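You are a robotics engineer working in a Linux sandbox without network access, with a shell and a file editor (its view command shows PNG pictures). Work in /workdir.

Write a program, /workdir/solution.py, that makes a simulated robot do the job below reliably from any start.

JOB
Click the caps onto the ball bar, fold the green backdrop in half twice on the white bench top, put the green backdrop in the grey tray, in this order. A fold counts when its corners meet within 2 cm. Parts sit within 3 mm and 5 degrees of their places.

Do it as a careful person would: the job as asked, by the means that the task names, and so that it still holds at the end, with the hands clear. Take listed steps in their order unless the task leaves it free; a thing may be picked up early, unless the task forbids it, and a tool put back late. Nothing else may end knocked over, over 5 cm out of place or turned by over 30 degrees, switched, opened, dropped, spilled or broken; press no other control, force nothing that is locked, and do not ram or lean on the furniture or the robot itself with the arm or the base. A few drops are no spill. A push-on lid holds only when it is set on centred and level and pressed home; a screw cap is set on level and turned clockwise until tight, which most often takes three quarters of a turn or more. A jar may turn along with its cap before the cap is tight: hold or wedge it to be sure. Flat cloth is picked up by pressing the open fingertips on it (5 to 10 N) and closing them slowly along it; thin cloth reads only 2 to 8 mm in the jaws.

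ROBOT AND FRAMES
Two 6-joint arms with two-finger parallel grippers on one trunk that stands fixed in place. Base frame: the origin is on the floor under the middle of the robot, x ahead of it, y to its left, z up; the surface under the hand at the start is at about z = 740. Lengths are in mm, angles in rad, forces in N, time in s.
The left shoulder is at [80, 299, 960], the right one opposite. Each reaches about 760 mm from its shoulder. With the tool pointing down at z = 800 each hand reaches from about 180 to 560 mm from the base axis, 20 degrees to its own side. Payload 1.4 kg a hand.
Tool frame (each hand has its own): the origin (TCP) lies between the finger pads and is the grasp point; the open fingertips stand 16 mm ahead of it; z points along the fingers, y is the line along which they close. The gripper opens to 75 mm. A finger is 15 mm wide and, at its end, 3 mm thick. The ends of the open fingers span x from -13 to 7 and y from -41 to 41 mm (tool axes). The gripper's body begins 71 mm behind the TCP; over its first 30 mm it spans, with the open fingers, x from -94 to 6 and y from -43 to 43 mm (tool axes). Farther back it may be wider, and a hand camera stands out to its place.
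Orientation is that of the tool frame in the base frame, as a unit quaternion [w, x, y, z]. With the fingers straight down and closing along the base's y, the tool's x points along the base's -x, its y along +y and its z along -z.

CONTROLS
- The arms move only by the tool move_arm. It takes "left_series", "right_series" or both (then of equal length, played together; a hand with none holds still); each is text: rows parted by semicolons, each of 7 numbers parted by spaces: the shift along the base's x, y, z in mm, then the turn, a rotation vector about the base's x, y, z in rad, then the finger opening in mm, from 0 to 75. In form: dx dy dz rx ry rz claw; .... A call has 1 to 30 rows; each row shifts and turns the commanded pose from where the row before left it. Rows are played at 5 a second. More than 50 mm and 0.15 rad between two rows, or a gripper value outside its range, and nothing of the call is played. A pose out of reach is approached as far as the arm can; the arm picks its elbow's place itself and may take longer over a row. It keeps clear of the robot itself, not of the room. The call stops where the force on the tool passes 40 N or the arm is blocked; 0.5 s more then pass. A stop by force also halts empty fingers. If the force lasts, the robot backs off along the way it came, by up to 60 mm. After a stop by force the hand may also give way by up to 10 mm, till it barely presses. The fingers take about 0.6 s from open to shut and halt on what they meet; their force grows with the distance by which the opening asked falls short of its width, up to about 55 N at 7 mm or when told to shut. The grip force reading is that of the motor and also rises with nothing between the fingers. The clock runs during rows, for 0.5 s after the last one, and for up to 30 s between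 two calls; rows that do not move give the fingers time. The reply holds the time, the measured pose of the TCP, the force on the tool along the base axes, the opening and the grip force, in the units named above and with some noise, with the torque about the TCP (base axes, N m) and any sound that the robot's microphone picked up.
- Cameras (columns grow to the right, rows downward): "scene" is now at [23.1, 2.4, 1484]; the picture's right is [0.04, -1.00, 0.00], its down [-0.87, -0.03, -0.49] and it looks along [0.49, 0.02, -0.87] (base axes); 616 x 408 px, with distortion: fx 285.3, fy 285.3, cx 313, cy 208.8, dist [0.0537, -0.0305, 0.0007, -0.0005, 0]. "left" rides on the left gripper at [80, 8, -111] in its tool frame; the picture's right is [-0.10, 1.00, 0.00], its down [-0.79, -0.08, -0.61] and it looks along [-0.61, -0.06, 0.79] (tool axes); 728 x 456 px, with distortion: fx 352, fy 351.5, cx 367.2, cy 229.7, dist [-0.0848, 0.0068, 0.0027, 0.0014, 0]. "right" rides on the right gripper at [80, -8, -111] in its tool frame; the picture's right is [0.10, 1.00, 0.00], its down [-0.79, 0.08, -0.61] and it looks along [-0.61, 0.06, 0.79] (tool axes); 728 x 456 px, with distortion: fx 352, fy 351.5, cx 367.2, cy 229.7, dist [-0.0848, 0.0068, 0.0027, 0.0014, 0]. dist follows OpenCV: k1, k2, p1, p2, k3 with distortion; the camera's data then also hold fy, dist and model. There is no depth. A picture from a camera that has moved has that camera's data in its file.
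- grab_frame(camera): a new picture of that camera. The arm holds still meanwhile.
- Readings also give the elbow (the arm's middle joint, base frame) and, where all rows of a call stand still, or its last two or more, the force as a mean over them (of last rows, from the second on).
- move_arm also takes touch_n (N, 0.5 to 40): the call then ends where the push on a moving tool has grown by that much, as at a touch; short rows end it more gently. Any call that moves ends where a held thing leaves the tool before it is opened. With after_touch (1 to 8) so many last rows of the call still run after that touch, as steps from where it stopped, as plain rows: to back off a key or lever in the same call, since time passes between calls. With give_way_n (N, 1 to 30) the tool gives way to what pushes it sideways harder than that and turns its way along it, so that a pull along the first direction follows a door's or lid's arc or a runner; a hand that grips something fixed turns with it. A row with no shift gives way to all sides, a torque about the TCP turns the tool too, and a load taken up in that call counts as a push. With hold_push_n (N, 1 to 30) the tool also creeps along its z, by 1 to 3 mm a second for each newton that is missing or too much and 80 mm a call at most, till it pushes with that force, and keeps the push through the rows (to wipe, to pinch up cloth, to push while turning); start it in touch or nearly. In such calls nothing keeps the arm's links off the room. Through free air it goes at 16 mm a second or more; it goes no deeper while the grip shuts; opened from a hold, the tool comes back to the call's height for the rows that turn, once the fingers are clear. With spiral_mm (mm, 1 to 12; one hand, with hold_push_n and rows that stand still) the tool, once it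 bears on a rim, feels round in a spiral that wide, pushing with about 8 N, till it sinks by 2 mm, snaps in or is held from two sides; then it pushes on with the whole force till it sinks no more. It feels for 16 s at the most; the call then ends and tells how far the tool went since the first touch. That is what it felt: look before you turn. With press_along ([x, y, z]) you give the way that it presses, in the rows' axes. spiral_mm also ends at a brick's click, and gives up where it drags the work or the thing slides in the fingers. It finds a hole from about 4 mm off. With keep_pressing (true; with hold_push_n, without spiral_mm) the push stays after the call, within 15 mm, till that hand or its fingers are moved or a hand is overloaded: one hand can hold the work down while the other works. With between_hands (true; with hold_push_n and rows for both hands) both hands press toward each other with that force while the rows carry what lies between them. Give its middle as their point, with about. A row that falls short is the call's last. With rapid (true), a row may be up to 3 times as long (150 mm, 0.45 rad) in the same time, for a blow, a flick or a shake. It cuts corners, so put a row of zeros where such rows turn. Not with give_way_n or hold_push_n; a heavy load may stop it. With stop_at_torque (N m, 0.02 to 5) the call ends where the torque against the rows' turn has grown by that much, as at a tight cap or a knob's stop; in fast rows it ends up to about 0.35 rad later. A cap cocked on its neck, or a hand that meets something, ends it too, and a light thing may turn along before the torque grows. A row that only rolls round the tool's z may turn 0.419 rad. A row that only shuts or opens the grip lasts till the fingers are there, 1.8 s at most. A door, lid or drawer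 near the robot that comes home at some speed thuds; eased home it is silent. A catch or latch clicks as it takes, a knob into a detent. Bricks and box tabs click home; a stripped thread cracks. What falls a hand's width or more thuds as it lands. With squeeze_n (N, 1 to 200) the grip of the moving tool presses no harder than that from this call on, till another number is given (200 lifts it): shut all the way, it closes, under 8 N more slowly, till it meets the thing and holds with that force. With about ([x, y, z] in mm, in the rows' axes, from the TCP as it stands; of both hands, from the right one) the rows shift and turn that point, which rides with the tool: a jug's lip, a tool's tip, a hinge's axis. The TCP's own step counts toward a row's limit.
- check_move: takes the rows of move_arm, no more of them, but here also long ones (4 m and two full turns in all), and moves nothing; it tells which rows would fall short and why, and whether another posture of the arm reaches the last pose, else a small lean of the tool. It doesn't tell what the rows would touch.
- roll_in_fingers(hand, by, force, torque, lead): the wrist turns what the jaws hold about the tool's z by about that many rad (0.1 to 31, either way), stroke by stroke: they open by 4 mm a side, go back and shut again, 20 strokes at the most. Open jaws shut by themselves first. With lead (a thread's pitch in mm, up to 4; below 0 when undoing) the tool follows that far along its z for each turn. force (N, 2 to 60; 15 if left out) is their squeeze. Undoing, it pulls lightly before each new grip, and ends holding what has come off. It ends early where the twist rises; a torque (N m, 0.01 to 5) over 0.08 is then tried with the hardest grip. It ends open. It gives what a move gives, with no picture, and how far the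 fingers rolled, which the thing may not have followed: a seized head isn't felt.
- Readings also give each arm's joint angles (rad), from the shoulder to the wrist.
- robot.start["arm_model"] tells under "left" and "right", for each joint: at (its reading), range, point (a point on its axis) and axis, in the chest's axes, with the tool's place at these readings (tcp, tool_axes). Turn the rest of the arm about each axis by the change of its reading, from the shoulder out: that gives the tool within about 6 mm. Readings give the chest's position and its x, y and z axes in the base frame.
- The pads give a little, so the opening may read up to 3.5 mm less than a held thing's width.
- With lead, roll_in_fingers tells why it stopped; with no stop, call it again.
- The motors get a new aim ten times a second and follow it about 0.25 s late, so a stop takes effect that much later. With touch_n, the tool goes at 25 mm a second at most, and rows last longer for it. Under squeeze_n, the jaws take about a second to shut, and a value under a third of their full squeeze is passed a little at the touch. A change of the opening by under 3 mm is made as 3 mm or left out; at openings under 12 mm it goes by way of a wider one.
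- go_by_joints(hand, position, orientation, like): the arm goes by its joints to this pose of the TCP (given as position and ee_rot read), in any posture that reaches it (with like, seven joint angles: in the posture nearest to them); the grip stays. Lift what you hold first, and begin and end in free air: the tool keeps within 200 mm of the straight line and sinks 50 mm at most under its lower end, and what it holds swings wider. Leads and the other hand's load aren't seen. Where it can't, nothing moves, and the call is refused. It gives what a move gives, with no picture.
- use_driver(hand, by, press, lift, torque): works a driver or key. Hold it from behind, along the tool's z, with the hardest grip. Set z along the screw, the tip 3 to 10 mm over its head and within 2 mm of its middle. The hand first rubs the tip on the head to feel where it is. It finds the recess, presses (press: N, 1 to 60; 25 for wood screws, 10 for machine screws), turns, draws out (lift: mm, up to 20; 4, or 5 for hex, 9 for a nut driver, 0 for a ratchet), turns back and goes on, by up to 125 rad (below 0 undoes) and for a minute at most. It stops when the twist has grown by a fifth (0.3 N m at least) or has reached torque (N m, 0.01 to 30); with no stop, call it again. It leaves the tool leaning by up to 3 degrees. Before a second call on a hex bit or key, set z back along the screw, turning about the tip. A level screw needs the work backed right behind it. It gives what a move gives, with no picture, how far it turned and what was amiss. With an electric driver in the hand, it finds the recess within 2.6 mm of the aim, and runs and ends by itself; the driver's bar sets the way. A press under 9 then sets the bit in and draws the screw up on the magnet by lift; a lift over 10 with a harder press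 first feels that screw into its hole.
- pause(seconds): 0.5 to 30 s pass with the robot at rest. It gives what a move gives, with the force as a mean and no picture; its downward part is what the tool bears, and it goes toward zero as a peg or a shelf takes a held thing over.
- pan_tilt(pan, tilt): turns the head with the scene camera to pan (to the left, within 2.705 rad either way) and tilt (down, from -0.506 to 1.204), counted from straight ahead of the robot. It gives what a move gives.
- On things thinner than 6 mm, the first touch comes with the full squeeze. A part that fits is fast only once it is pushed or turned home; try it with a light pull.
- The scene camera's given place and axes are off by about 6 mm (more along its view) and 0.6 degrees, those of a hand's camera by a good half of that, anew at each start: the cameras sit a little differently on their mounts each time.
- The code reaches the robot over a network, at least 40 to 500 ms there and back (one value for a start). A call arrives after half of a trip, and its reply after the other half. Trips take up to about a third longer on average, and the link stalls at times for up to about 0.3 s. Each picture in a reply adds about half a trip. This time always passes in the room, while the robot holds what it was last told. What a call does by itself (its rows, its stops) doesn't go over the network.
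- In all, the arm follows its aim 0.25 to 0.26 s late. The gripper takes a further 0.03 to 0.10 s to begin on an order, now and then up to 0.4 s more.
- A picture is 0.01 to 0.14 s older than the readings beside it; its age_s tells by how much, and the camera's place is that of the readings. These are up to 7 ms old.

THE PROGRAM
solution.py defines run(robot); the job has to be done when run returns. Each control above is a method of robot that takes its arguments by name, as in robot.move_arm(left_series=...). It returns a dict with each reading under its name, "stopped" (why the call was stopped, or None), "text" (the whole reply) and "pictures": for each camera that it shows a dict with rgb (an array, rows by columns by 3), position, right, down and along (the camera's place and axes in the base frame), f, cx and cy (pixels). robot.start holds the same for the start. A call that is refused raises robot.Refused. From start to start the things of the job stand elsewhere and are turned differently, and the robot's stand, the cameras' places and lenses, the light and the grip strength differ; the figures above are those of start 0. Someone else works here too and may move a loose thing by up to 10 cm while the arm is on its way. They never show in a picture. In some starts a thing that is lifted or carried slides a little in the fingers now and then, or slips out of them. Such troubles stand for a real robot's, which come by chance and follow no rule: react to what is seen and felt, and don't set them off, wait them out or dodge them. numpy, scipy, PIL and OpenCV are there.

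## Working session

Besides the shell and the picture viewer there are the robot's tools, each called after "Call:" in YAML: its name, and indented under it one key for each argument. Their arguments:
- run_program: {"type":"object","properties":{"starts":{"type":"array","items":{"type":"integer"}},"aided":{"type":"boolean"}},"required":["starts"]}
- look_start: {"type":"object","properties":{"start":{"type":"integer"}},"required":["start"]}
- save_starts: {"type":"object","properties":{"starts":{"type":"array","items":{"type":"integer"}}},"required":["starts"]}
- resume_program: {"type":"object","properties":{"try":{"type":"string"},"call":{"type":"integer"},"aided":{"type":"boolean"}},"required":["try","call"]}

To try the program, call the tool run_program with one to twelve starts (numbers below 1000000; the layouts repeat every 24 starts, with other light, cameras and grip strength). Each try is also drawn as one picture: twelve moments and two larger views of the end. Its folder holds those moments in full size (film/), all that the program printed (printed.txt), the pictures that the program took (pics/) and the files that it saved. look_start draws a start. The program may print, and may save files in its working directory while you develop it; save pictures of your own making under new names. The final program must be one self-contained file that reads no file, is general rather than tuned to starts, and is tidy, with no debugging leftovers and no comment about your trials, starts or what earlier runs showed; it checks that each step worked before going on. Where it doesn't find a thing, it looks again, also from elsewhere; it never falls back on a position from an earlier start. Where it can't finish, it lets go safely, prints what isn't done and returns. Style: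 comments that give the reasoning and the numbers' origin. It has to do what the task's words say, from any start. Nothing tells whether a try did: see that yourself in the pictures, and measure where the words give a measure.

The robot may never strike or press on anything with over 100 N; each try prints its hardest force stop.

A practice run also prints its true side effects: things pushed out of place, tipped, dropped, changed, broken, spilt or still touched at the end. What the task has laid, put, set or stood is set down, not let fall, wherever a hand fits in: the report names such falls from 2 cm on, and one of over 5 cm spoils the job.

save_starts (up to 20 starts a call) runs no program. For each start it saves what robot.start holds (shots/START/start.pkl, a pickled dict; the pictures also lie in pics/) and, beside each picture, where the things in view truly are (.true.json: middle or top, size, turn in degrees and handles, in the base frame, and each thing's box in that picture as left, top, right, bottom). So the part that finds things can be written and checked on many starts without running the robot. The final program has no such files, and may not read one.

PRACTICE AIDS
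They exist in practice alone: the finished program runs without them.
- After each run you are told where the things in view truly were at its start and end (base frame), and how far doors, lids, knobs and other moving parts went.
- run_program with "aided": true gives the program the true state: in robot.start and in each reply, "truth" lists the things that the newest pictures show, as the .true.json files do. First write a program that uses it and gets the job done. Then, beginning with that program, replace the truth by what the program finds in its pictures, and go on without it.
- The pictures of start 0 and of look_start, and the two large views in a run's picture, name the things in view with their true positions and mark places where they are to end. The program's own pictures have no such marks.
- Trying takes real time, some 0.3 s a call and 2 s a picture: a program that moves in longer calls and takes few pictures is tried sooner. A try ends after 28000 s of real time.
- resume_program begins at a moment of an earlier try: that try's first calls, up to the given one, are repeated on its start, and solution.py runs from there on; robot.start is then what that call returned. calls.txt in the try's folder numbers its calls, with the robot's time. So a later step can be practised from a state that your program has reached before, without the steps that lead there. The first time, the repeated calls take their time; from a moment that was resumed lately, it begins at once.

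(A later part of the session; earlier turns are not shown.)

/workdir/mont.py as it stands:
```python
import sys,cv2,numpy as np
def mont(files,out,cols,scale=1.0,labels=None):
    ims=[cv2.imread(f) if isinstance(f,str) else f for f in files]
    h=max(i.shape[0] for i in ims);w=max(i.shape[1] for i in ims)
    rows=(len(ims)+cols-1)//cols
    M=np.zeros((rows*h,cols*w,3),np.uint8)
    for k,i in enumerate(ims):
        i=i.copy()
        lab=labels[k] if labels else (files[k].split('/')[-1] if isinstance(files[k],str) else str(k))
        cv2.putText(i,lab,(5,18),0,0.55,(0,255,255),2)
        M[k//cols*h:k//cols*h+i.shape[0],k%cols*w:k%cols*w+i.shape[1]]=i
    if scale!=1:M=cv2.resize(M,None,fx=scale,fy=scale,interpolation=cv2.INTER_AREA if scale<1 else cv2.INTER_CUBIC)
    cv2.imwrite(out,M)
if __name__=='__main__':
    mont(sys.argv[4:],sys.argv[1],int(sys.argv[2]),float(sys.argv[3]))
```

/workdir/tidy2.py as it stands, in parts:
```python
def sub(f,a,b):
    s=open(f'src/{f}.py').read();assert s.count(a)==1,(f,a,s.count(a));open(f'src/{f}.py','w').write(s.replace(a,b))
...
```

View /workdir/m2.png

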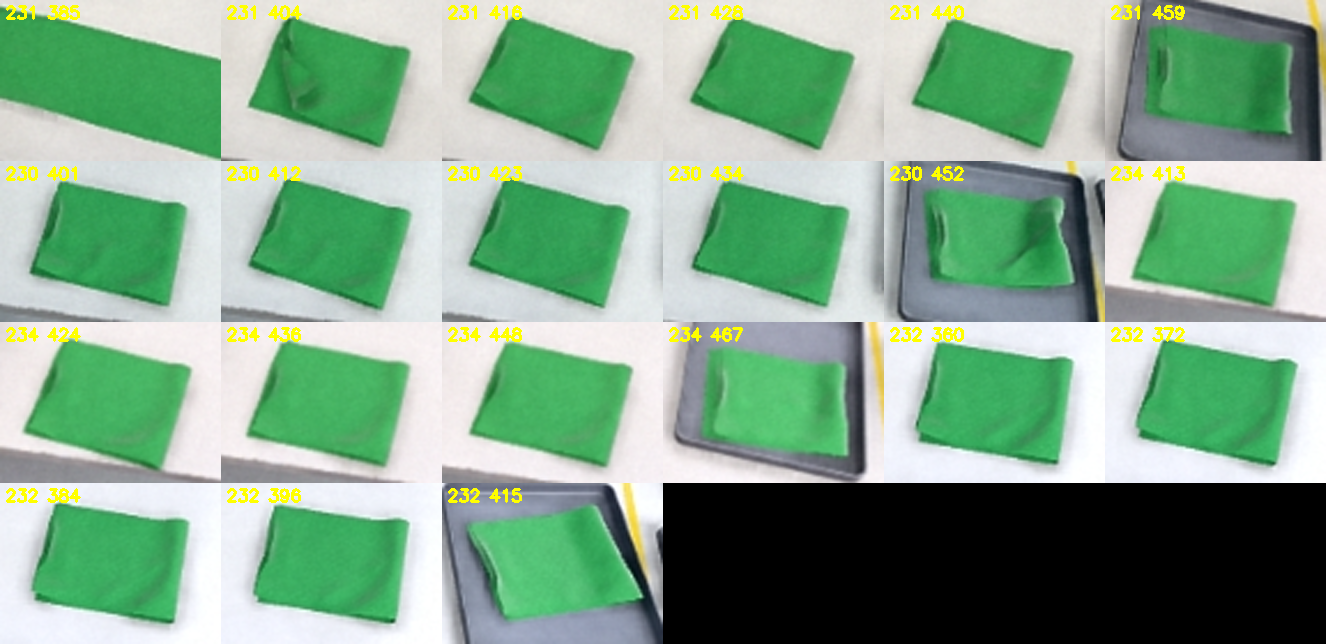

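View /workdir/m1.png

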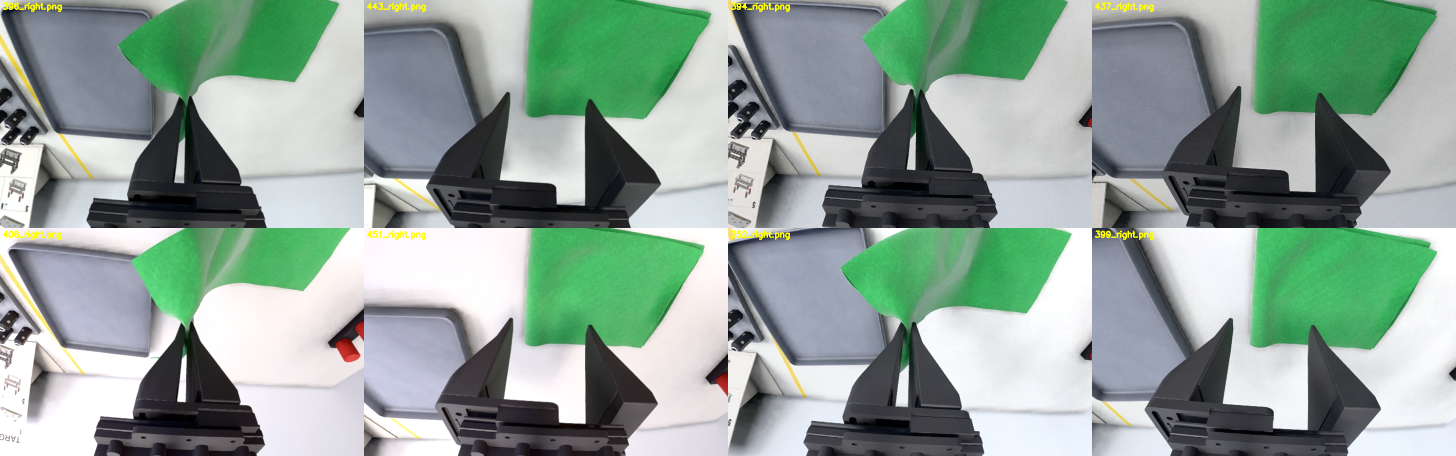

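```bash
cd /workdir; cat sum.py; sed -n 330,343p src/e_cloth.py
```

```text
import sys,glob,re,ast
# sum.py RUN: one line per start: fold 1, hook width, bench, tray, troubles
for d in sorted(glob.glob(f'runs/{sys.argv[1]}_*'),key=lambda d:int(d.split('start')[1])):
    L=open(d+'/log.txt').read().splitlines();o=[];bite='';nb=0;mid=0
    for i,l in enumerate(L):
        l=l.strip()
        if l.startswith('VARIANT'):o.append(','.join(f'{v}' for v in eval(l[8:]).values())[:30])
        if l.startswith('bite'):bite=l.split()[1][:4];nb+=1
        if l.startswith("middle"):mid+=.5
        if l.startswith('hooked'):
            o.append(f'F1x{mid:.0f}'+''.join(re.findall(r'\] (\[[^\[\]]*\]) (\[[^\[\]]*\])',L[[j for j in range(i) if L[j].strip().startswith('true')][-1]])[0]).replace(' ','')+' '+re.search(r'L\d+',l)[0]+f' b{bite}x{nb}'+re.search(r' w[\d.]+',l)[0]);nb=0
        if l.startswith('slung'):o.append(f'b{bite} '+re.search(r'w[\d.]+',l)[0])
        if l.startswith('true0') and 'MAX' in l:o.append(re.search(r'\[(\[.*\])\] MAX',l)[1].replace(' ','').replace('],[',' ')[1:-1]+'='+re.search(r'MAX (\d+)',l)[1]+'/'+str(int(float(l.split()[-1]))-740))
        if re.match('STOPPED|EXC|FAILED|REPLY',l) and 'snap' not in l:o.append(l[:70])
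    q=[]
    for x in o:
        if q and q[-1][0]==x:q[-1][1]+=1
        else:q.append([x,1])
    print(d.split('start')[1]+':',' | '.join(x+(f' x{n}' if n>1 else '') for x,n in q)[:330])
# The second fold. One hand takes the strip's right end and lays it onto the left end.
# --------------------------------------------------------------------------------------

END_BITE, END_GAP = 39.9, 10.1
END_INSET = 72.0  # from the far edge; nearer to the corners, the crease would bend them up
END_LEANS = np.array([0, 4, 8, 12]) * DEG  # upright is best, but leaning forward reaches farther
SLIDE = 115.0  # by how much the strip follows the hand as its end is lifted
# The fold forms where the hanging end meets the bench when it swings over, and does not roll
# on after that. This height of the fingertips then puts the fold in the strip's middle.
TURN_HEIGHT = 197.0
# The fingertips' way from there, as (distance past their final place, height, lean to the left).
LAY = [(-125, TURN_HEIGHT - 25, 3), (-30, 45, 10), (16.5, 14, 12)]
LAY_BEYOND = 4.0  # the end comes to lie this much nearer to the robot than where the fingertips aim
```

```bash
cd /workdir; ls runs/218_start231 runs/212_start216; cat t71.py | head -20; ls runs/208_start*/state*.pkl | head -3; for r in 208 209 210 211; do for d in runs/${r}_start*; do echo "$d $(grep -h '  way' $d/log.txt | head -1 | cut -c1-120)"; grep -h "true0.*MAX" $d/log.txt | tail -2 | cut -c1-150; done; done | head -120
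```

```text
runs/212_start216:
calls.txt
film
film.png
pics
printed.txt
solution.py

runs/218_start231:
calls.txt
film
film.png
pics
printed.txt
solution.py
from lib import *
import pickle,sys
np.set_printoptions(precision=1,suppress=True,linewidth=190)
def load(path):
    d=pickle.load(open(path,'rb'));rig=Rig.__new__(Rig);rig.calibration=Calibration();rig.calibration.__dict__.update(d[0])
    rig.room=Room(rig.calibration);rig.room.__dict__.update(pickle.load(open(path+'.room','rb')))
    rig.arms={}
    for h in SIDE:
        a=Arm.__new__(Arm);a.__dict__.update(d[1][h]);a.calibration=rig.calibration;rig.arms[h]=a
    rig.more=d[2];rig.allows=lambda *a:True;return rig
if __name__=='__main__':
    rig=load('runs/213_start224/tight.pkl');hand,pose,op,held=rig.more['goal']
    for k,p in enumerate(rig.paths_to(hand,pose)):
        if k in(0,6,7,9):print(k,rig.path_clearance(hand,p,58).round());print('   q0',np.array(p)[:,0].round(2).tolist());print('   q1',np.array(p)[:,1].round(2).tolist())
    for s in (8,32,56,80,224):
        rig=load(f'runs/213_start{s}/caps1.pkl');room=rig.room;room.caps=[]
        rows=(np.abs(GRIP_ROWS[:,0])<66*DEG)&(GRIP_ROWS[:,1]>=0)
        for capped in (set(),{2},{0,1,2}):
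            room.capped=capped;r=rate_balls(room,grips(rows));print(s,capped,{k:(round(v.max(),1),(GRIP_ROWS[rows][v.max(1).argmax()]/[DEG,1,1]).tolist()) for k,v in r.items()})
runs/208_start104/state0.pkl
runs/208_start104/state1.pkl
runs/208_start104/state2.pkl
runs/208_start104   way -21 [5, 0] [5, 0] [5, 16] [5, 55] [5, 55] [5, 55] [5, 55] [5, 5]
  true0 [560, -38, 741] [[14, -2, 8], [14, 14, 3], [14, -11, 1]] MAX 25 top 767.0
  true0 [587, -402, 745] [[14, -6, 7], [13, 7, 3], [13, -21, 1]] MAX 28 top 778.0
runs/208_start121   way -21 [5, 0] [5, 0] [5, 16] [5, 55] [5, 55] [5, 55] [5, 55] [5, 5]
  true0 [517, 60, 741] [[-4, -9, 9], [-5, -6, 5], [-1, -3, 2]] MAX 13 top 756.0
  true0 [519, -301, 745] [[-5, -22, 8], [-6, -10, 4], [0, -3, 2]] MAX 23 top 772.0
runs/208_start123   way -21 [5, 0] [5, 0] [7, 16] [17, 35] [11, 43] [11, 55] [7, 55] [5, 5]
  true0 [520, 134, 741] [[4, -3, 8], [5, 11, 9], [2, -5, 2]] MAX 17 top 771.0
  true0 [592, -189, 745] [[8, -1, 7], [7, 12, 8], [2, -4, 2]] MAX 17 top 781.0
runs/208_start125   way -21 [5, 0] [5, 0] [5, 16] [5, 55] [5, 55] [5, 55] [5, 55] [5, 5]
  true0 [527, 57, 741] [[-6, -7, 8], [-7, -3, 4], [-1, -3, 2]] MAX 12 top 755.0
  true0 [448, -269, 745] [[-1, -17, 8], [-6, -7, 4], [-1, -3, 2]] MAX 18 top 771.0
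runs/208_start126   way -21 [5, 0] [5, 0] [5, 16] [5, 55] [5, 55] [5, 55] [5, 55] [5, 5]
  true0 [526, 92, 741] [[8, -2, 12], [4, 6, 7], [1, -4, 2]] MAX 14 top 760.0
  true0 [455, -269, 745] [[7, -10, 9], [4, 0, 8], [1, -4, 2]] MAX 15 top 774.0
runs/208_start127   way -21 [5, 0] [5, 0] [5, 16] [9, 55] [5, 55] [5, 55] [5, 55] [5, 5]
  true0 [574, -300, 745] [[6, -6, 8], [3, 2, 5], [1, -3, 2]] MAX 11 top 776.0
  true0 [576, -302, 745] [[6, -7, 8], [3, 1, 5], [1, -4, 2]] MAX 12 top 776.0
runs/208_start130   way -21 [5, 0] [5, 0] [5, 16] [9, 47] [5, 55] [5, 55] [5, 55] [5, 5]
  true0 [483, -296, 745] [[3, -9, 9], [1, 1, 5], [-1, -3, 2]] MAX 13 top 781.0
  true0 [483, -295, 745] [[3, -9, 9], [1, 1, 5], [-1, -3, 2]] MAX 13 top 780.0
runs/208_start140   way -21 [5, 0] [5, 0] [5, 16] [11, 55] [5, 55] [5, 55] [5, 55] [5, 5]
  true0 [527, 42, 741] [[-3, -1, 9], [-5, 12, 8], [0, -2, 2]] MAX 16 top 773.0
  true0 [568, -311, 745] [[-2, 2, 8], [-4, 11, 7], [0, -4, 2]] MAX 16 top 770.0
runs/208_start141   way -21 [5, 0] [5, 0] [5, 16] [11, 51] [5, 55] [5, 55] [5, 55] [5, 5]
  true0 [524, 79, 741] [[5, -4, 8], [5, 3, 3], [0, -4, 2]] MAX 10 top 761.0
  true0 [574, -209, 745] [[10, -7, 8], [4, 3, 5], [1, -3, 2]] MAX 14 top 769.0
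runs/208_start142   way -44 [5, 0] [5, 0] [7, 16] [17, 31] [21, 47] [15, 51] [13, 51] [7, 5]
  true0 [529, 71, 741] [[3, -6, 9], [2, 2, 5], [1, -3, 2]] MAX 11 top 759.0
  true0 [631, -289, 745] [[3, -6, 8], [2, 2, 6], [0, -3, 3]] MAX 10 top 777.0
runs/208_start143   way -21 [5, 0] [5, 0] [5, 16] [5, 55] [5, 55] [5, 55] [5, 55] [5, 5]
  true0 [535, 99, 741] [[3, -2, 9], [3, 0, 6], [0, -2, 2]] MAX 9 top 757.0
  true0 [550, -273, 745] [[4, -5, 7], [3, -1, 5], [0, -4, 2]] MAX 9 top 768.0
runs/208_start96   way -21 [5, 0] [5, 0] [5, 16] [5, 55] [5, 55] [5, 55] [5, 55] [5, 5]
  true0 [453, -280, 745] [[-1, -3, 8], [-5, 6, 5], [1, -4, 2]] MAX 12 top 779.0
  true0 [453, -279, 745] [[-1, -3, 8], [-5, 6, 5], [1, -5, 2]] MAX 12 top 778.0
runs/209_start144   way 24 [5, 0] [5, 0] [5, 16] [5, 55] [5, 55] [5, 55] [5, 55] [5, 5]
  true0 [567, 34, 741] [[0, 17, 2], [2, 12, 0], [-25, 14, 1]] MAX 28 top 762.0
  true0 [503, -264, 745] [[-2, 3, 3], [1, -2, 1], [-26, -4, 2]] MAX 27 top 769.0
runs/209_start146   way -21 [5, 0] [5, 0] [9, 16] [21, 43] [11, 30] [5, 5]
  true0 [596, -113, 741] [[5, -3, 19], [3, 0, 5], [1, -3, 5]] MAX 19 top 774.0
  true0 [610, -156, 745] [[6, -9, 7], [2, -1, 4], [1, -4, 2]] MAX 12 top 764.0
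runs/209_start149   way 24 [5, 0] [5, 0] [5, 16] [5, 55] [5, 55] [5, 55] [5, 55] [5, 5]
  true0 [531, 50, 741] [[-5, -7, 8], [-8, 5, 7], [1, -3, 2]] MAX 13 top 762.0
  true0 [488, -281, 745] [[-3, -6, 8], [-5, 3, 7], [1, -3, 2]] MAX 10 top 771.0
runs/209_start150   way 24 [5, 0] [5, 0] [5, 16] [5, 55] [5, 55] [5, 55] [5, 55] [5, 5]
  true0 [518, 89, 741] [[13, -4, 12], [10, 3, 8], [0, -4, 2]] MAX 18 top 761.0
  true0 [473, -244, 745] [[13, 0, 9], [9, 6, 8], [0, -3, 3]] MAX 15 top 767.0
runs/209_start152   way -22 [5, 0] [5, 0] [5, 16] [5, 55] [5, 55] [5, 55] [5, 55] [7, 5]
  true0 [548, -31, 741] [[4, -4, 9], [6, 0, 5], [0, -3, 2]] MAX 10 top 756.0
  true0 [578, -395, 745] [[6, -9, 7], [5, 0, 4], [0, -3, 2]] MAX 12 top 772.0
runs/209_start153   way -21 [5, 0] [5, 0] [5, 16] [11, 55] [5, 55] [5, 55] [5, 55] [5, 5]
  true0 [541, 64, 741] [[-11, 1, 8], [-11, 12, 8], [0, -4, 2]] MAX 20 top 773.0
  true0 [563, -236, 745] [[-11, 5, 7], [-11, 12, 6], [0, -6, 2]] MAX 21 top 780.0
runs/209_start159   way -56 [5, 0] [5, 0] [5, 0] [5, 0]
  true0 [549, 21, 741] [[-1, -19, 9], [-2, -9, 5], [-1, -2, 3]] MAX 21 top 761.0
  true0 [572, -248, 745] [[-6, -22, 8], [-5, -12, 5], [-1, -4, 3]] MAX 24 top 770.0
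runs/209_start161   way 24 [5, 0] [5, 0] [5, 16] [9, 55] [5, 55] [5, 55] [5, 55] [5, 5]
  true0 [561, 73, 741] [[-3, 0, 8], [-4, 2, 4], [0, -3, 2]] MAX 8 top 756.0
  true0 [491, -195, 745] [[-1, -5, 8], [-4, 3, 4], [-1, -2, 2]] MAX 9 top 768.0
runs/209_start168   way 29 [5, 0] [5, 0] [5, 16] [5, 55] [5, 55] [5, 55] [5, 55] [5, 5]
  true0 [542, 60, 741] [[2, 1, 8], [2, 6, 6], [0, -2, 2]] MAX 9 top 760.0
  true0 [510, -265, 745] [[2, -1, 8], [1, 4, 5], [-1, -3, 2]] MAX 8 top 768.0
runs/209_start173   way 29 [5, 0] [5, 0] [5, 16] [5, 55] [5, 55] [5, 55] [5, 55] [5, 5]
  true0 [518, 47, 741] [[3, -8, 9], [3, -5, 5], [1, -4, 3]] MAX 12 top 757.0
  true0 [472, -265, 745] [[3, -12, 8], [2, -3, 5], [0, -4, 3]] MAX 14 top 776.0
runs/209_start174   way 29 [5, 0] [5, 0] [5, 16] [5, 55] [5, 55] [5, 55] [5, 55] [5, 5]
  true0 [526, 94, 741] [[8, 1, 8], [8, 3, 6], [-1, -2, 2]] MAX 11 top 758.0
  true0 [495, -245, 745] [[10, -5, 8], [8, 1, 5], [0, -3, 2]] MAX 13 top 767.0
runs/209_start185   way 29 [5, 0] [5, 0] [5, 16] [9, 47] [5, 55] [5, 55] [5, 55] [5, 5]
  true0 [549, 54, 741] [[-1, 1, 8], [3, 17, 6], [-2, -2, 2]] MAX 20 top 773.0
  true0 [496, -195, 745] [[0, -6, 7], [-2, 14, 6], [-1, -3, 2]] MAX 20 top 773.0
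runs/210_start144 
runs/211_start96 
```

```bash
cd /workdir; sed -n 14,162p src/e_cloth.py; cat xdev2.py | head -40
```

```text
def on_tips(points, axes, opening=8.0):
    """The pose that has the middle of the fingertips over a point, and their lowest corner at its height."""
    lowest = (grid((-7, 7), (-opening / 2, opening / 2), [16]) @ axes[2]).min()
    return points - np.r_[16 * axes[:2, 2], lowest], axes


def rate_poses(rig, hand, options, opening):
    """For each option, a list of poses, the ease of the hardest of them. A stretched arm
    cannot press evenly, so the last 15 mm of its reach do not count."""
    poses = tuple(np.array([pose[i] for option in options for pose in option]) for i in (0, 1))
    ease = rig.room.ease(hand, shifted(poses, 6 * UP), opening)
    spare = rig.calibration.motor_angles(hand, poses)[1]
    return np.minimum(np.minimum(ease, spare - 15), EASY).reshape(len(options), -1).min(1)


def easiest(rig, hand, options, opening):
    """The first of the options that is about as easy as any."""
    return options[(rate_poses(rig, hand, options, opening) - 0.1 * np.arange(len(options))).argmax()]


def room_round(room, corners):
    """How far an outline on the bench stays from other things."""
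    border = np.linspace(corners, np.roll(corners, -1, 0), 12).reshape(-1, 3)
    return room.distance(raised(border, BENCH_Z + 10)).min()


def press(rig, poses, opening, force, hover=11):
    """Sets the fingertips down at {hand: pose} and leans on them. Gives the poses at the heights reached."""
    rig.lines({hand: [shifted(pose, (hover + z) * UP) for z in (7, 3, 0)] for hand, pose in poses.items()}, 15, opening)
    for hand, pose in poses.items():
        rig.settle(hand, shifted(pose, hover * UP), tries=3)
    rows = {}
    for hand, pose in poses.items():
        arm = rig.arms[hand]
        rows[hand] = [arm.step_to(arm.angles(shifted(pose, share * hover * UP)), opening) for share in (0.65, 0.3, 0)]
        rows[hand] += [arm.step_to(arm.goal, opening, arm.give(-share * force * UP)) for share in (0.5, 1, 1)]
    rig.play(rows)
    for h, p in poses.items(): P("  press", h, rig.arms[h].pose[0] - p[0], turn_between(p[1], rig.arms[h].pose[1]) / DEG, rig.arms[h].force[2])  #DEV
    return {hand: shifted(pose, (rig.arms[hand].pose[0][2] - pose[0][2]) * UP) for hand, pose in poses.items()}


def lift_off(rig, hands, opening=None):
    """Lets go of the cloth, if an opening is given, and lifts the hands from it."""
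    if opening is not None:
        rig.grip({hand: opening for hand in hands}, rows=1)
    rig.lines({hand: [shifted(rig.arms[hand].target, z * UP) for z in (15, 70)] for hand in hands}, 15)


def drag(rig, ways):
    """Slides cloth under shut, pressed-down fingertips, from the first to the second of {hand: poses}.
    They are sent 10 mm farther, as the soft joints fall short by that much."""
    pressed = press(rig, {hand: way[0] for hand, way in ways.items()}, 0, 6, hover=14)
    length = max(np.linalg.norm(end[0] - start[0]) for start, end in ways.values())
    rows = {hand: [] for hand in ways}
    for gone in [*np.arange(5, length + 10, 5), length + 10, length + 10]:
        for hand, (start, end) in ways.items():
            arm = rig.arms[hand]
            pose = shifted(blend(start, end, gone / length), pressed[hand][0] - start[0])
            rows[hand].append(arm.step_to(arm.angles(pose), 0, arm.give(-6 * UP)))
    rig.play(rows)
    lift_off(rig, ways)


def shut_slowly(rig, hands, opening):
    """Shuts pressed-down fingers 8 mm at a time, so that the cloth between them rises in a ridge."""
    commands = {hand: inverse(hand, *rig.arms[hand].told)[0] for hand in hands}
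    for width in [*np.arange(opening - 8, 14, -8), 0]:
        try:
            rig.grip({hand: width for hand in hands}, rows=1)
        except Stopped:  # the ridge giving way feels to the robot as if a held thing had left it
            rig.play({hand: [rig.arms[hand].rows_to(commands[hand], width)] for hand in hands})


class Hook:
    """A grasp at an edge: one fingertip pins the cloth `bite` mm in, and the other comes along the
    bench from `gap` mm off the edge and pushes the cloth up between them."""

    def __init__(self, edge, inward, lean, bite, gap, thickness, most_tilt):
        self.pin, self.inward, self.lean = edge + bite * inward, inward, lean
        self.bite, self.opening, self.thickness, self.most_tilt = bite, bite + gap, thickness, most_tilt

    def pose(self, width=None):
        """The hand tilts as it shuts, so that one fingertip stays on the cloth and the other on the bench."""
        width = max(self.opening if width is None else width, 4)
        tilt = min(np.arctan(self.thickness / (width + 3)), self.most_tilt)
        yaw = (heading(self.inward) - np.pi / 4) % np.pi - np.pi / 4
        axes = turn(tilt * np.cross(self.inward, UP)) @ tool_axes(yaw, self.lean)
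        return on_tips(self.pin - width / 2 * np.cos(tilt) * self.inward - UP, axes, width)

    def set_down(self, rig, force, within):
        """Presses the fingertips down, and again while the hand's camera shows the bite to be
        off by more than `within` mm. False if it does not show the edge between the fingers."""
        arm, aim = rig.arms[FOLD_HAND], self.pose()
        along = np.outer(np.arange(-30, 31, 2), np.cross(self.inward, UP))
        for tries_left in range(4, -1, -1):
            self.sink = press(rig, {FOLD_HAND: aim}, self.opening, force)[FOLD_HAND][0] - aim[0]
            edge = self.pin - self.bite * self.inward + self.sink + 2 * UP + along
            found, good = find_border(rig.look(FOLD_HAND), edge, self.inward, 25)
            if good.sum() < 8:
                return False
            self.pin = self.pin + np.median((found - edge[good, :2]) @ self.inward[:2]) * self.inward
            self.miss = (arm.pose[0] - self.pose()[0]) @ self.inward
            P("  bite", self.bite + self.miss, good.sum())  #DEV
            if abs(self.miss) < within + 0.1 * (4 - tries_left) or not tries_left:
                return True
            rig.line(FOLD_HAND, shifted(aim, 14 * UP))
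            aim = shifted(aim, -0.7 * self.miss * self.inward)

    def shut(self, rig, force):
        """Shuts the fingers while the hand follows them, a row ahead as it lags. Gives the pose reached."""
        arm = rig.arms[FOLD_HAND]
        widths = [*np.arange(self.opening - 4, 11, -4), 0, 0]
        for _ in range(3):
            push = arm.give(self.inward - force * UP)
            try:
                rig.play({FOLD_HAND: [arm.step_to(arm.angles(shifted(self.pose(width - 4), self.sink)), width, push)
                                      for width in widths]})
                break
            except Stopped:
                widths = [0, 0]
        return shifted(self.pose(0), self.sink)


def holds_cloth(rig, hands, least=ONE_LAYER):
    return all(rig.arms[hand].width > least for hand in hands)


def carry(rig, ways, step):
    """Takes the held cloth along {hand: poses}; raises Stopped if it has left a hand."""
    rig.lines(ways, step)
    if not holds_cloth(rig, ways):
        raise Stopped("the cloth has slipped out")


# --------------------------------------------------------------------------------------
# The first fold. Both hands pinch the middles of the two sides and lift; the halves then
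# hang together with their corners met, and are laid down trailing away from the robot.
# --------------------------------------------------------------------------------------

PINCH_OPENING, PINCH_INSET = 40.0, 14.0
# Fingers tilted inward reach farther, but press with one corner only, and the cloth can then buckle
# beside them. So the cloth is rather drawn to where upright fingers reach it.
PINCH_TILTS = np.array([0, 6, 12]) * DEG
# The fingertips' way, as (distance beyond the fold's final line, height, forward lean): up till
# the cloth hangs free beyond its final end, then down a ramp that draws the end into its place.
DRAPE = [(169, 154, 22), (202, 174, 26), (198, 155, 26), (115, 128, 22), (40, 36, 25), (15, 8, 35)]
LAST_LEANS = np.array([35, 27, 19])  # the more lean, the flatter the fold is left; near its base an arm has less


#DEV helpers appended to experiments
import pickle,sys,time
np.set_printoptions(precision=1,suppress=True,linewidth=190)
_f=None
def P(*a):
    global _f
    if _f is None:_f=open('log.txt','w')
    print(*a,file=_f,flush=True)
def T(rig,name): return [t for t in (getattr(rig,'truth',None) or []) if t['name']==name]
def dump(rig,name='state.pkl',**more):
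    pickle.dump((rig.calibration.__dict__,{h:{k:v for k,v in a.__dict__.items() if k!='calibration'} for h,a in rig.arms.items()},more),open(name,'wb'));pickle.dump({k:v for k,v in rig.room.__dict__.items() if k!='calibration'},open(name+'.room','wb'))
def restore(robot,path):
    rig=Rig(robot);d=pickle.load(open(path,'rb'));rig.calibration.__dict__.update(d[0])
    for h in SIDE:rig.arms[h].__dict__.update(d[1][h])
    rig.room.__dict__.update(pickle.load(open(path+'.room','rb')))
    rig.note(robot.start);rig.more=d[2];return rig
def cloth(rig):
    c=T(rig,'green backdrop');return np.array(c[0]['own_corners']) if c else None
def st(rig,tag,hands=SIDE):
    P(tag,'t',rig.reply['time'],*[f"{h[0]} e{(rig.arms[h].pose[0]-rig.arms[h].target[0]).round()} w{rig.arms[h].width}" for h in hands])
def off(rig,corners):
    C=cloth(rig)
    if C is None:return ''
    d=corners[:,None,:2]-C[:,:2];k=np.linalg.norm(d,axis=2).argmin(1);return [d[i,k[i]].round().astype(int).tolist() if np.linalg.norm(d[i,k[i]])<40 else '' for i in range(4)]
def meet(rig,tag):
    C=cloth(rig)
    if C is None:return
    D=np.linalg.norm(C[:,None]-C,axis=-1);top=T(rig,'green backdrop')[0]['top_z']
    if D.max()<120:P(tag,C[0].astype(int).tolist(),[(C[k]-C[0]).astype(int).tolist() for k in(1,2,3)],'MAX',int(D.max()),'top',top)
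    elif D[0,3]<120:P(tag,C[:2,:2].astype(int).tolist(),(C[3]-C[0]).astype(int).tolist(),(C[2]-C[1]).astype(int).tolist(),'top',top)
    else:P(tag,C[:,:2].astype(int).tolist(),'top',top)
def seecloth(rig,view):
    k=rig.calibration.see_cloth(view);rig.seen=getattr(rig,'seen',[])+[(view.camera[0],k,round(float(getattr(view,'cloth_fit',(0,0))[1])))];return k
def capst(rig,tag):pass
_note=Rig.note
KNOWN=('stops so far','time','left_','right_','chest','head pan','truth')
def note(self,reply):
    _note(self,reply);self.truth=reply.get('truth') or getattr(self,'truth',None)
    extra=[l[:160] for l in reply['text'].splitlines() if not l.startswith(KNOWN) and 'joints allow' not in l]
    if extra and extra!=['taken']:P('  REPLY',reply['time'],extra,*([(h,a.force,a.q.round(2).tolist(),a.pose[0]) for h,a in self.arms.items()] if reply['stopped'] else []))
```

```bash
cd /workdir; python3 - <<'E'
import glob,re,ast
for r in (206,207,208,209):
  for d in sorted(glob.glob(f'runs/{r}_start*')):
    L=[l.strip() for l in open(d+'/log.txt')]
    for i,l in enumerate(L):
        if l.startswith('slung'):
            def c(x):
                m=re.search(r'(\[\[.*\]\]) MAX \d+ top ([\d.]+)',x);return (ast.literal_eval(m[1]),float(m[2])) if m else None
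            pre=[c(x) for x in L[:i] if x.startswith('true') and c(x)];post=[c(x) for x in L[i:] if x.startswith('true') and c(x)]
            dn=[c(x) for x in L[i:] if x.startswith('Tdown') and c(x)]
            bite=[x for x in L[:i] if x.startswith('bite')][-1].split()[1][:4]
            pr=[x for x in L[:i] if x.startswith('press right')][-1]
            way=[x for x in L[i:] if x.startswith('way')]
            tr=[x for x in L[:i] if x.startswith('tray')]
            if pre and post and c(l) and r>=207:
                a,b,e=pre[-1][0],c(l)[0],post[0][0]
                print(r,d.split('start')[1],'b',bite,l.split()[1],'c1',a[0][1],b[0][1],dn and dn[0][0][0][1],e[0][1],'loss',e[0][1]-a[0][1],'c2',e[1][1]-a[1][1],'top',post[0][1],way and way[0][:8],re.sub(r'\s+',' ',tr[-1][10:34]) if tr else '',re.sub(r'\s+',' ',pr[12:55]))
            break
E
python3 - <<'E'
import cv2,glob,numpy as np,sys
sys.path.insert(0,'/workdir')
from mont import mont
ims=[];labs=[]
for s in (230,231,234,228,232,235,236,237,238,239):
    f=sorted(glob.glob(f'/workdir/runs/218_start{s}/pics/*scene.png'))[-1]
    im=cv2.imread(f); hsv=cv2.cvtColor(im,cv2.COLOR_BGR2HSV); m=(hsv[...,0]>45)&(hsv[...,0]<85)&(hsv[...,1]>100)
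    ys,xs=np.nonzero(m); cx,cy=int(np.median(xs)),int(np.median(ys))
    g=im[cy-35:cy+35,cx-45:cx+45]
    g=cv2.resize(g,None,fx=3.3,fy=3.3,interpolation=cv2.INTER_CUBIC)[...,1].astype(float);md=np.median(g[80:150,100:200])
    ims.append(cv2.cvtColor(np.clip(128+3*(g-md),0,255).astype(np.uint8),cv2.COLOR_GRAY2BGR));labs.append(f'{s}')
mont(ims,'/workdir/m2.png',5,1,labs)
E
```

```text
207 100 b 55.4 w5.9 c1 -7 -8 [] -14 loss -7 c2 0 top 770.0 []  [ 528.5 -340.4 0. ]  [-0.1 0.1 3.4] [-0.4 0.1 -0.1] 21.4
207 101 b 54.9 w8.6 c1 -6 -6 [] -26 loss -20 c2 -4 top 783.0 []  [ 396. -350.7 6.1]  [ 0.5 -1. 2.2] [-0.3 0. -0.2] 18.8
207 102 b 54.3 w8.6 c1 -3 -3 [] -16 loss -13 c2 -2 top 775.0 []  [ 399.2 -330.8 4.4]  [-6.5 0.5 -1.7] [-0.5 0.8 0.3] 17.3
207 104 b 53.5 w8.2 c1 -4 -1 [] 2 loss 6 c2 2 top 778.0 []  [ 531.4 -461.9 5. ]  [-1.3 -0.7 -3.7] [-0.9 0.2 0.2] 19.4
207 105 b 55.5 w3.4 c1 -4 -6 [] -17 loss -13 c2 -3 top 788.0 []  [ 510.8 -321.2 3.2]  [-1.8 1.6 0.3] [-0.6 -0. 0.3] 18.1
207 107 b 53.7 w7.6 c1 -4 -6 [] -9 loss -5 c2 6 top 778.0 []  [ 522.3 -403.8 -1.7]  [-2.1 -3.1 -0.3] [-0.3 0.7 -0.3] 20.3
207 114 b 52.5 w5.1 c1 -4 -8 [] -36 loss -32 c2 -24 top 779.0 []  [ 551.1 -225.7 -5.2]  [-2.5 -1.9 0.7] [-0.5 0.3 0.1] 19.1
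207 118 b 54.2 w8.5 c1 6 6 [] 20 loss 14 c2 14 top 772.0 []  [ 598.3 -348.3 -7. ]  [-4. -1.5 1.1] [-0.9 0.5 -0. ] 19.3
207 96 b 55.2 w7.8 c1 8 9 [] 18 loss 10 c2 7 top 771.0 []  [ 406.6 -344.1 0.5]  [-2.4 -1.1 -1.2] [-0.8 0.8 0.2] 18.7
207 97 b 53.4 w8.3 c1 -3 -3 [] -13 loss -10 c2 -2 top 770.0 []  [ 462.5 -367. 1.6]  [-1.3 1.1 0.4] [-0.8 -0.5 0.5] 19.5
207 98 b 54.6 w6.4 c1 -3 -4 [] -17 loss -14 c2 -15 top 777.0 []  [ 564.8 -270.3 5.4]  [-1.1 -4.5 -0.1] [-1. -0. -0.1] 20.9
207 99 b 55.5 w8.4 c1 -4 -5 [] -26 loss -22 c2 -10 top 782.0 []  [ 531.1 -233.8 -0.8]  [-4.4 -1.4 -1.1] [-0.5 0.1 0.3] 18.9
208 104 b 53.5 w7.6 c1 -2 -1 -5 -6 loss -4 c2 -7 top 778.0 way -21   [ 533.2 -461.6 5.1]  [-1.3 -3.4 -3.5] [-1.8 0.3 -0.2] 18.7
208 121 b 55.6 w7.8 c1 -9 -15 -21 -22 loss -13 c2 -4 top 772.0 way -21   [ 463.7 -365.1 1.8]  [-2.4 -1.5 0.7] [ 0. 0.5 -0. ] 21.2
208 123 b 53.7 w8.5 c1 -3 -3 -1 -1 loss 2 c2 1 top 781.0 way -21   [ 531. -233.6 -0.8]  [-1.8 -3.9 -1.8] [-0.8 -0. -0.2] 19.6
208 125 b 54.7 w5.9 c1 -7 -11 -16 -17 loss -10 c2 -4 top 771.0 way -21   [ 396.5 -353.6 6.3]  [-1. -0. 2.8] [-0.5 -0.1 0.4] 20.2
208 126 b 54.8 w8.2 c1 -2 -2 -10 -10 loss -8 c2 -6 top 774.0 way -21   [ 400.9 -328.9 4.3]  [-5.3 -0.1 -2.4] [-0.6 0.6 0.2] 17.6
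208 127 b 54.5 w8.5 c1 -8 -8 -7 -7 loss 1 c2 -1 top 776.0 way -21   [ 551.5 -372.8 2.9]  [-2.4 0.2 0. ] [-0.5 0.4 0.3] 18.4
208 130 b 54.5 w8.4 c1 -6 -6 -9 -9 loss -3 c2 -1 top 781.0 way -21   [ 434. -344.8 -12.7]  [-1.6 -1.1 1.5] [-0.7 0.2 -0.1] 19.9
208 140 b 54.4 w9.9 c1 -1 -2 3 2 loss 3 c2 -1 top 770.0 way -21   [ 506. -367.8 -2.2]  [-1.6 -2.9 0. ] [-0.9 0.5 -0.3] 18.6
208 141 b 54.4 w8.6 c1 -4 -4 -7 -7 loss -3 c2 0 top 769.0 way -21   [ 555.5 -283.1 11.8]  [-3.7 2.2 -1.9] [-0.5 0.2 0.5] 17.8
208 142 b 52.6 w6.9 c1 -6 -6 -6 -6 loss 0 c2 0 top 777.0 way -44   [ 594.2 -341.3 -6.9]  [-4. -4.8 -0. ] [-1.3 0.6 0.1] 20.2
208 143 b 53.6 w8.2 c1 -2 -3 -4 -5 loss -3 c2 -1 top 768.0 way -21   [ 504.8 -338.8 7.9]  [-0.4 -1.6 -0.8] [-0.6 0.1 -0.4] 19.1
208 96 b 54.7 w8.4 c1 -1 -1 -2 -3 loss -2 c2 -2 top 779.0 way -21   [ 409.3 -344.2 0.7]  [-0.8 -0.2 -0.8] [-0.8 0.2 -0. ] 19.6
209 144 b 54.6 w3.6 c1 17 12 4 3 loss -14 c2 -14 top 769.0 way 24 [  [ 404.1 -343. 0.3]  [-3.8 -0.2 -2.1] [-0.7 0.6 0.3] 17.9
209 146 b 53.6 w8.3 c1 0 -1 -3 -3 loss -3 c2 -3 top 774.0 way -21   [ 565.7 -274.6 5.3]  [-3.3 -1.9 0.4] [-0.5 0.1 0.2] 20.2
209 149 b 53.4 w7.5 c1 -7 -8 -6 -6 loss 1 c2 -2 top 771.0 way 24 [  [ 392.2 -350.5 6.2]  [-1.2 -1.4 5.3] [-0.3 0. -0.1] 21.6
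209 150 b 53.9 w8.7 c1 -4 -3 0 0 loss 4 c2 3 top 767.0 way 24 [  [ 399. -332. 4.2]  [-4.4 -0.9 -2.7] [-0.4 0.9 0.3] 17.3
209 152 b 54.9 w8.4 c1 -4 -4 -8 -9 loss -5 c2 0 top 772.0 way -22   [ 531.6 -459.6 5.1]  [-1.6 -0.6 -2.3] [-0.2 0.5 0.1] 16.9
209 153 b 53.9 w7.9 c1 1 0 5 5 loss 4 c2 0 top 780.0 way -21   [ 508.5 -317.1 3.2]  [-3.4 -3.2 -0.7] [-1.3 0.5 -0. ] 19.7
209 159 b 53.7 w8.6 c1 -9 -13 -19 -19 loss -10 c2 -6 top 785.0 way -56   [ 508.2 -330.6 -7.9]  [-3.6 0.3 -0.7] [-0.7 0.5 0.3] 17.7
209 161 b 54.2 w8.6 c1 0 -1 -5 -5 loss -5 c2 1 top 768.0 way 24 [  [ 388.8 -283.1 -5.6]  [-3.2 -1. -2.6] [-0.5 0.2 0.4] 17.6
209 168 b 54.1 w8.8 c1 1 1 -1 -1 loss -2 c2 -2 top 768.0 way 29 [  [ 407.9 -341.4 0.6]  [-2.9 -2.3 -0.9] [-1.1 0.4 0.2] 19.4
209 173 b 55.0 w3.6 c1 -8 -8 -12 -12 loss -4 c2 2 top 776.0 way 29 [  [ 391. -352.1 5.8]  [-0.2 0.8 2.2] [-0.3 0.1 0.1] 19.0
209 174 b 54.8 w8.4 c1 1 1 -4 -5 loss -6 c2 -2 top 767.0 way 29 [  [ 401.5 -332.4 4.5]  [-4.6 -0.6 -2.2] [-0.5 0.6 0.1] 18.9
209 185 b 53.5 w9.9 c1 1 0 -6 -6 loss -7 c2 -3 top 773.0 way 29 [  [ 389.1 -284.9 -5.5]  [-3.8 -0. -0.9] [-0.3 0.3 0.5] 19.6
```

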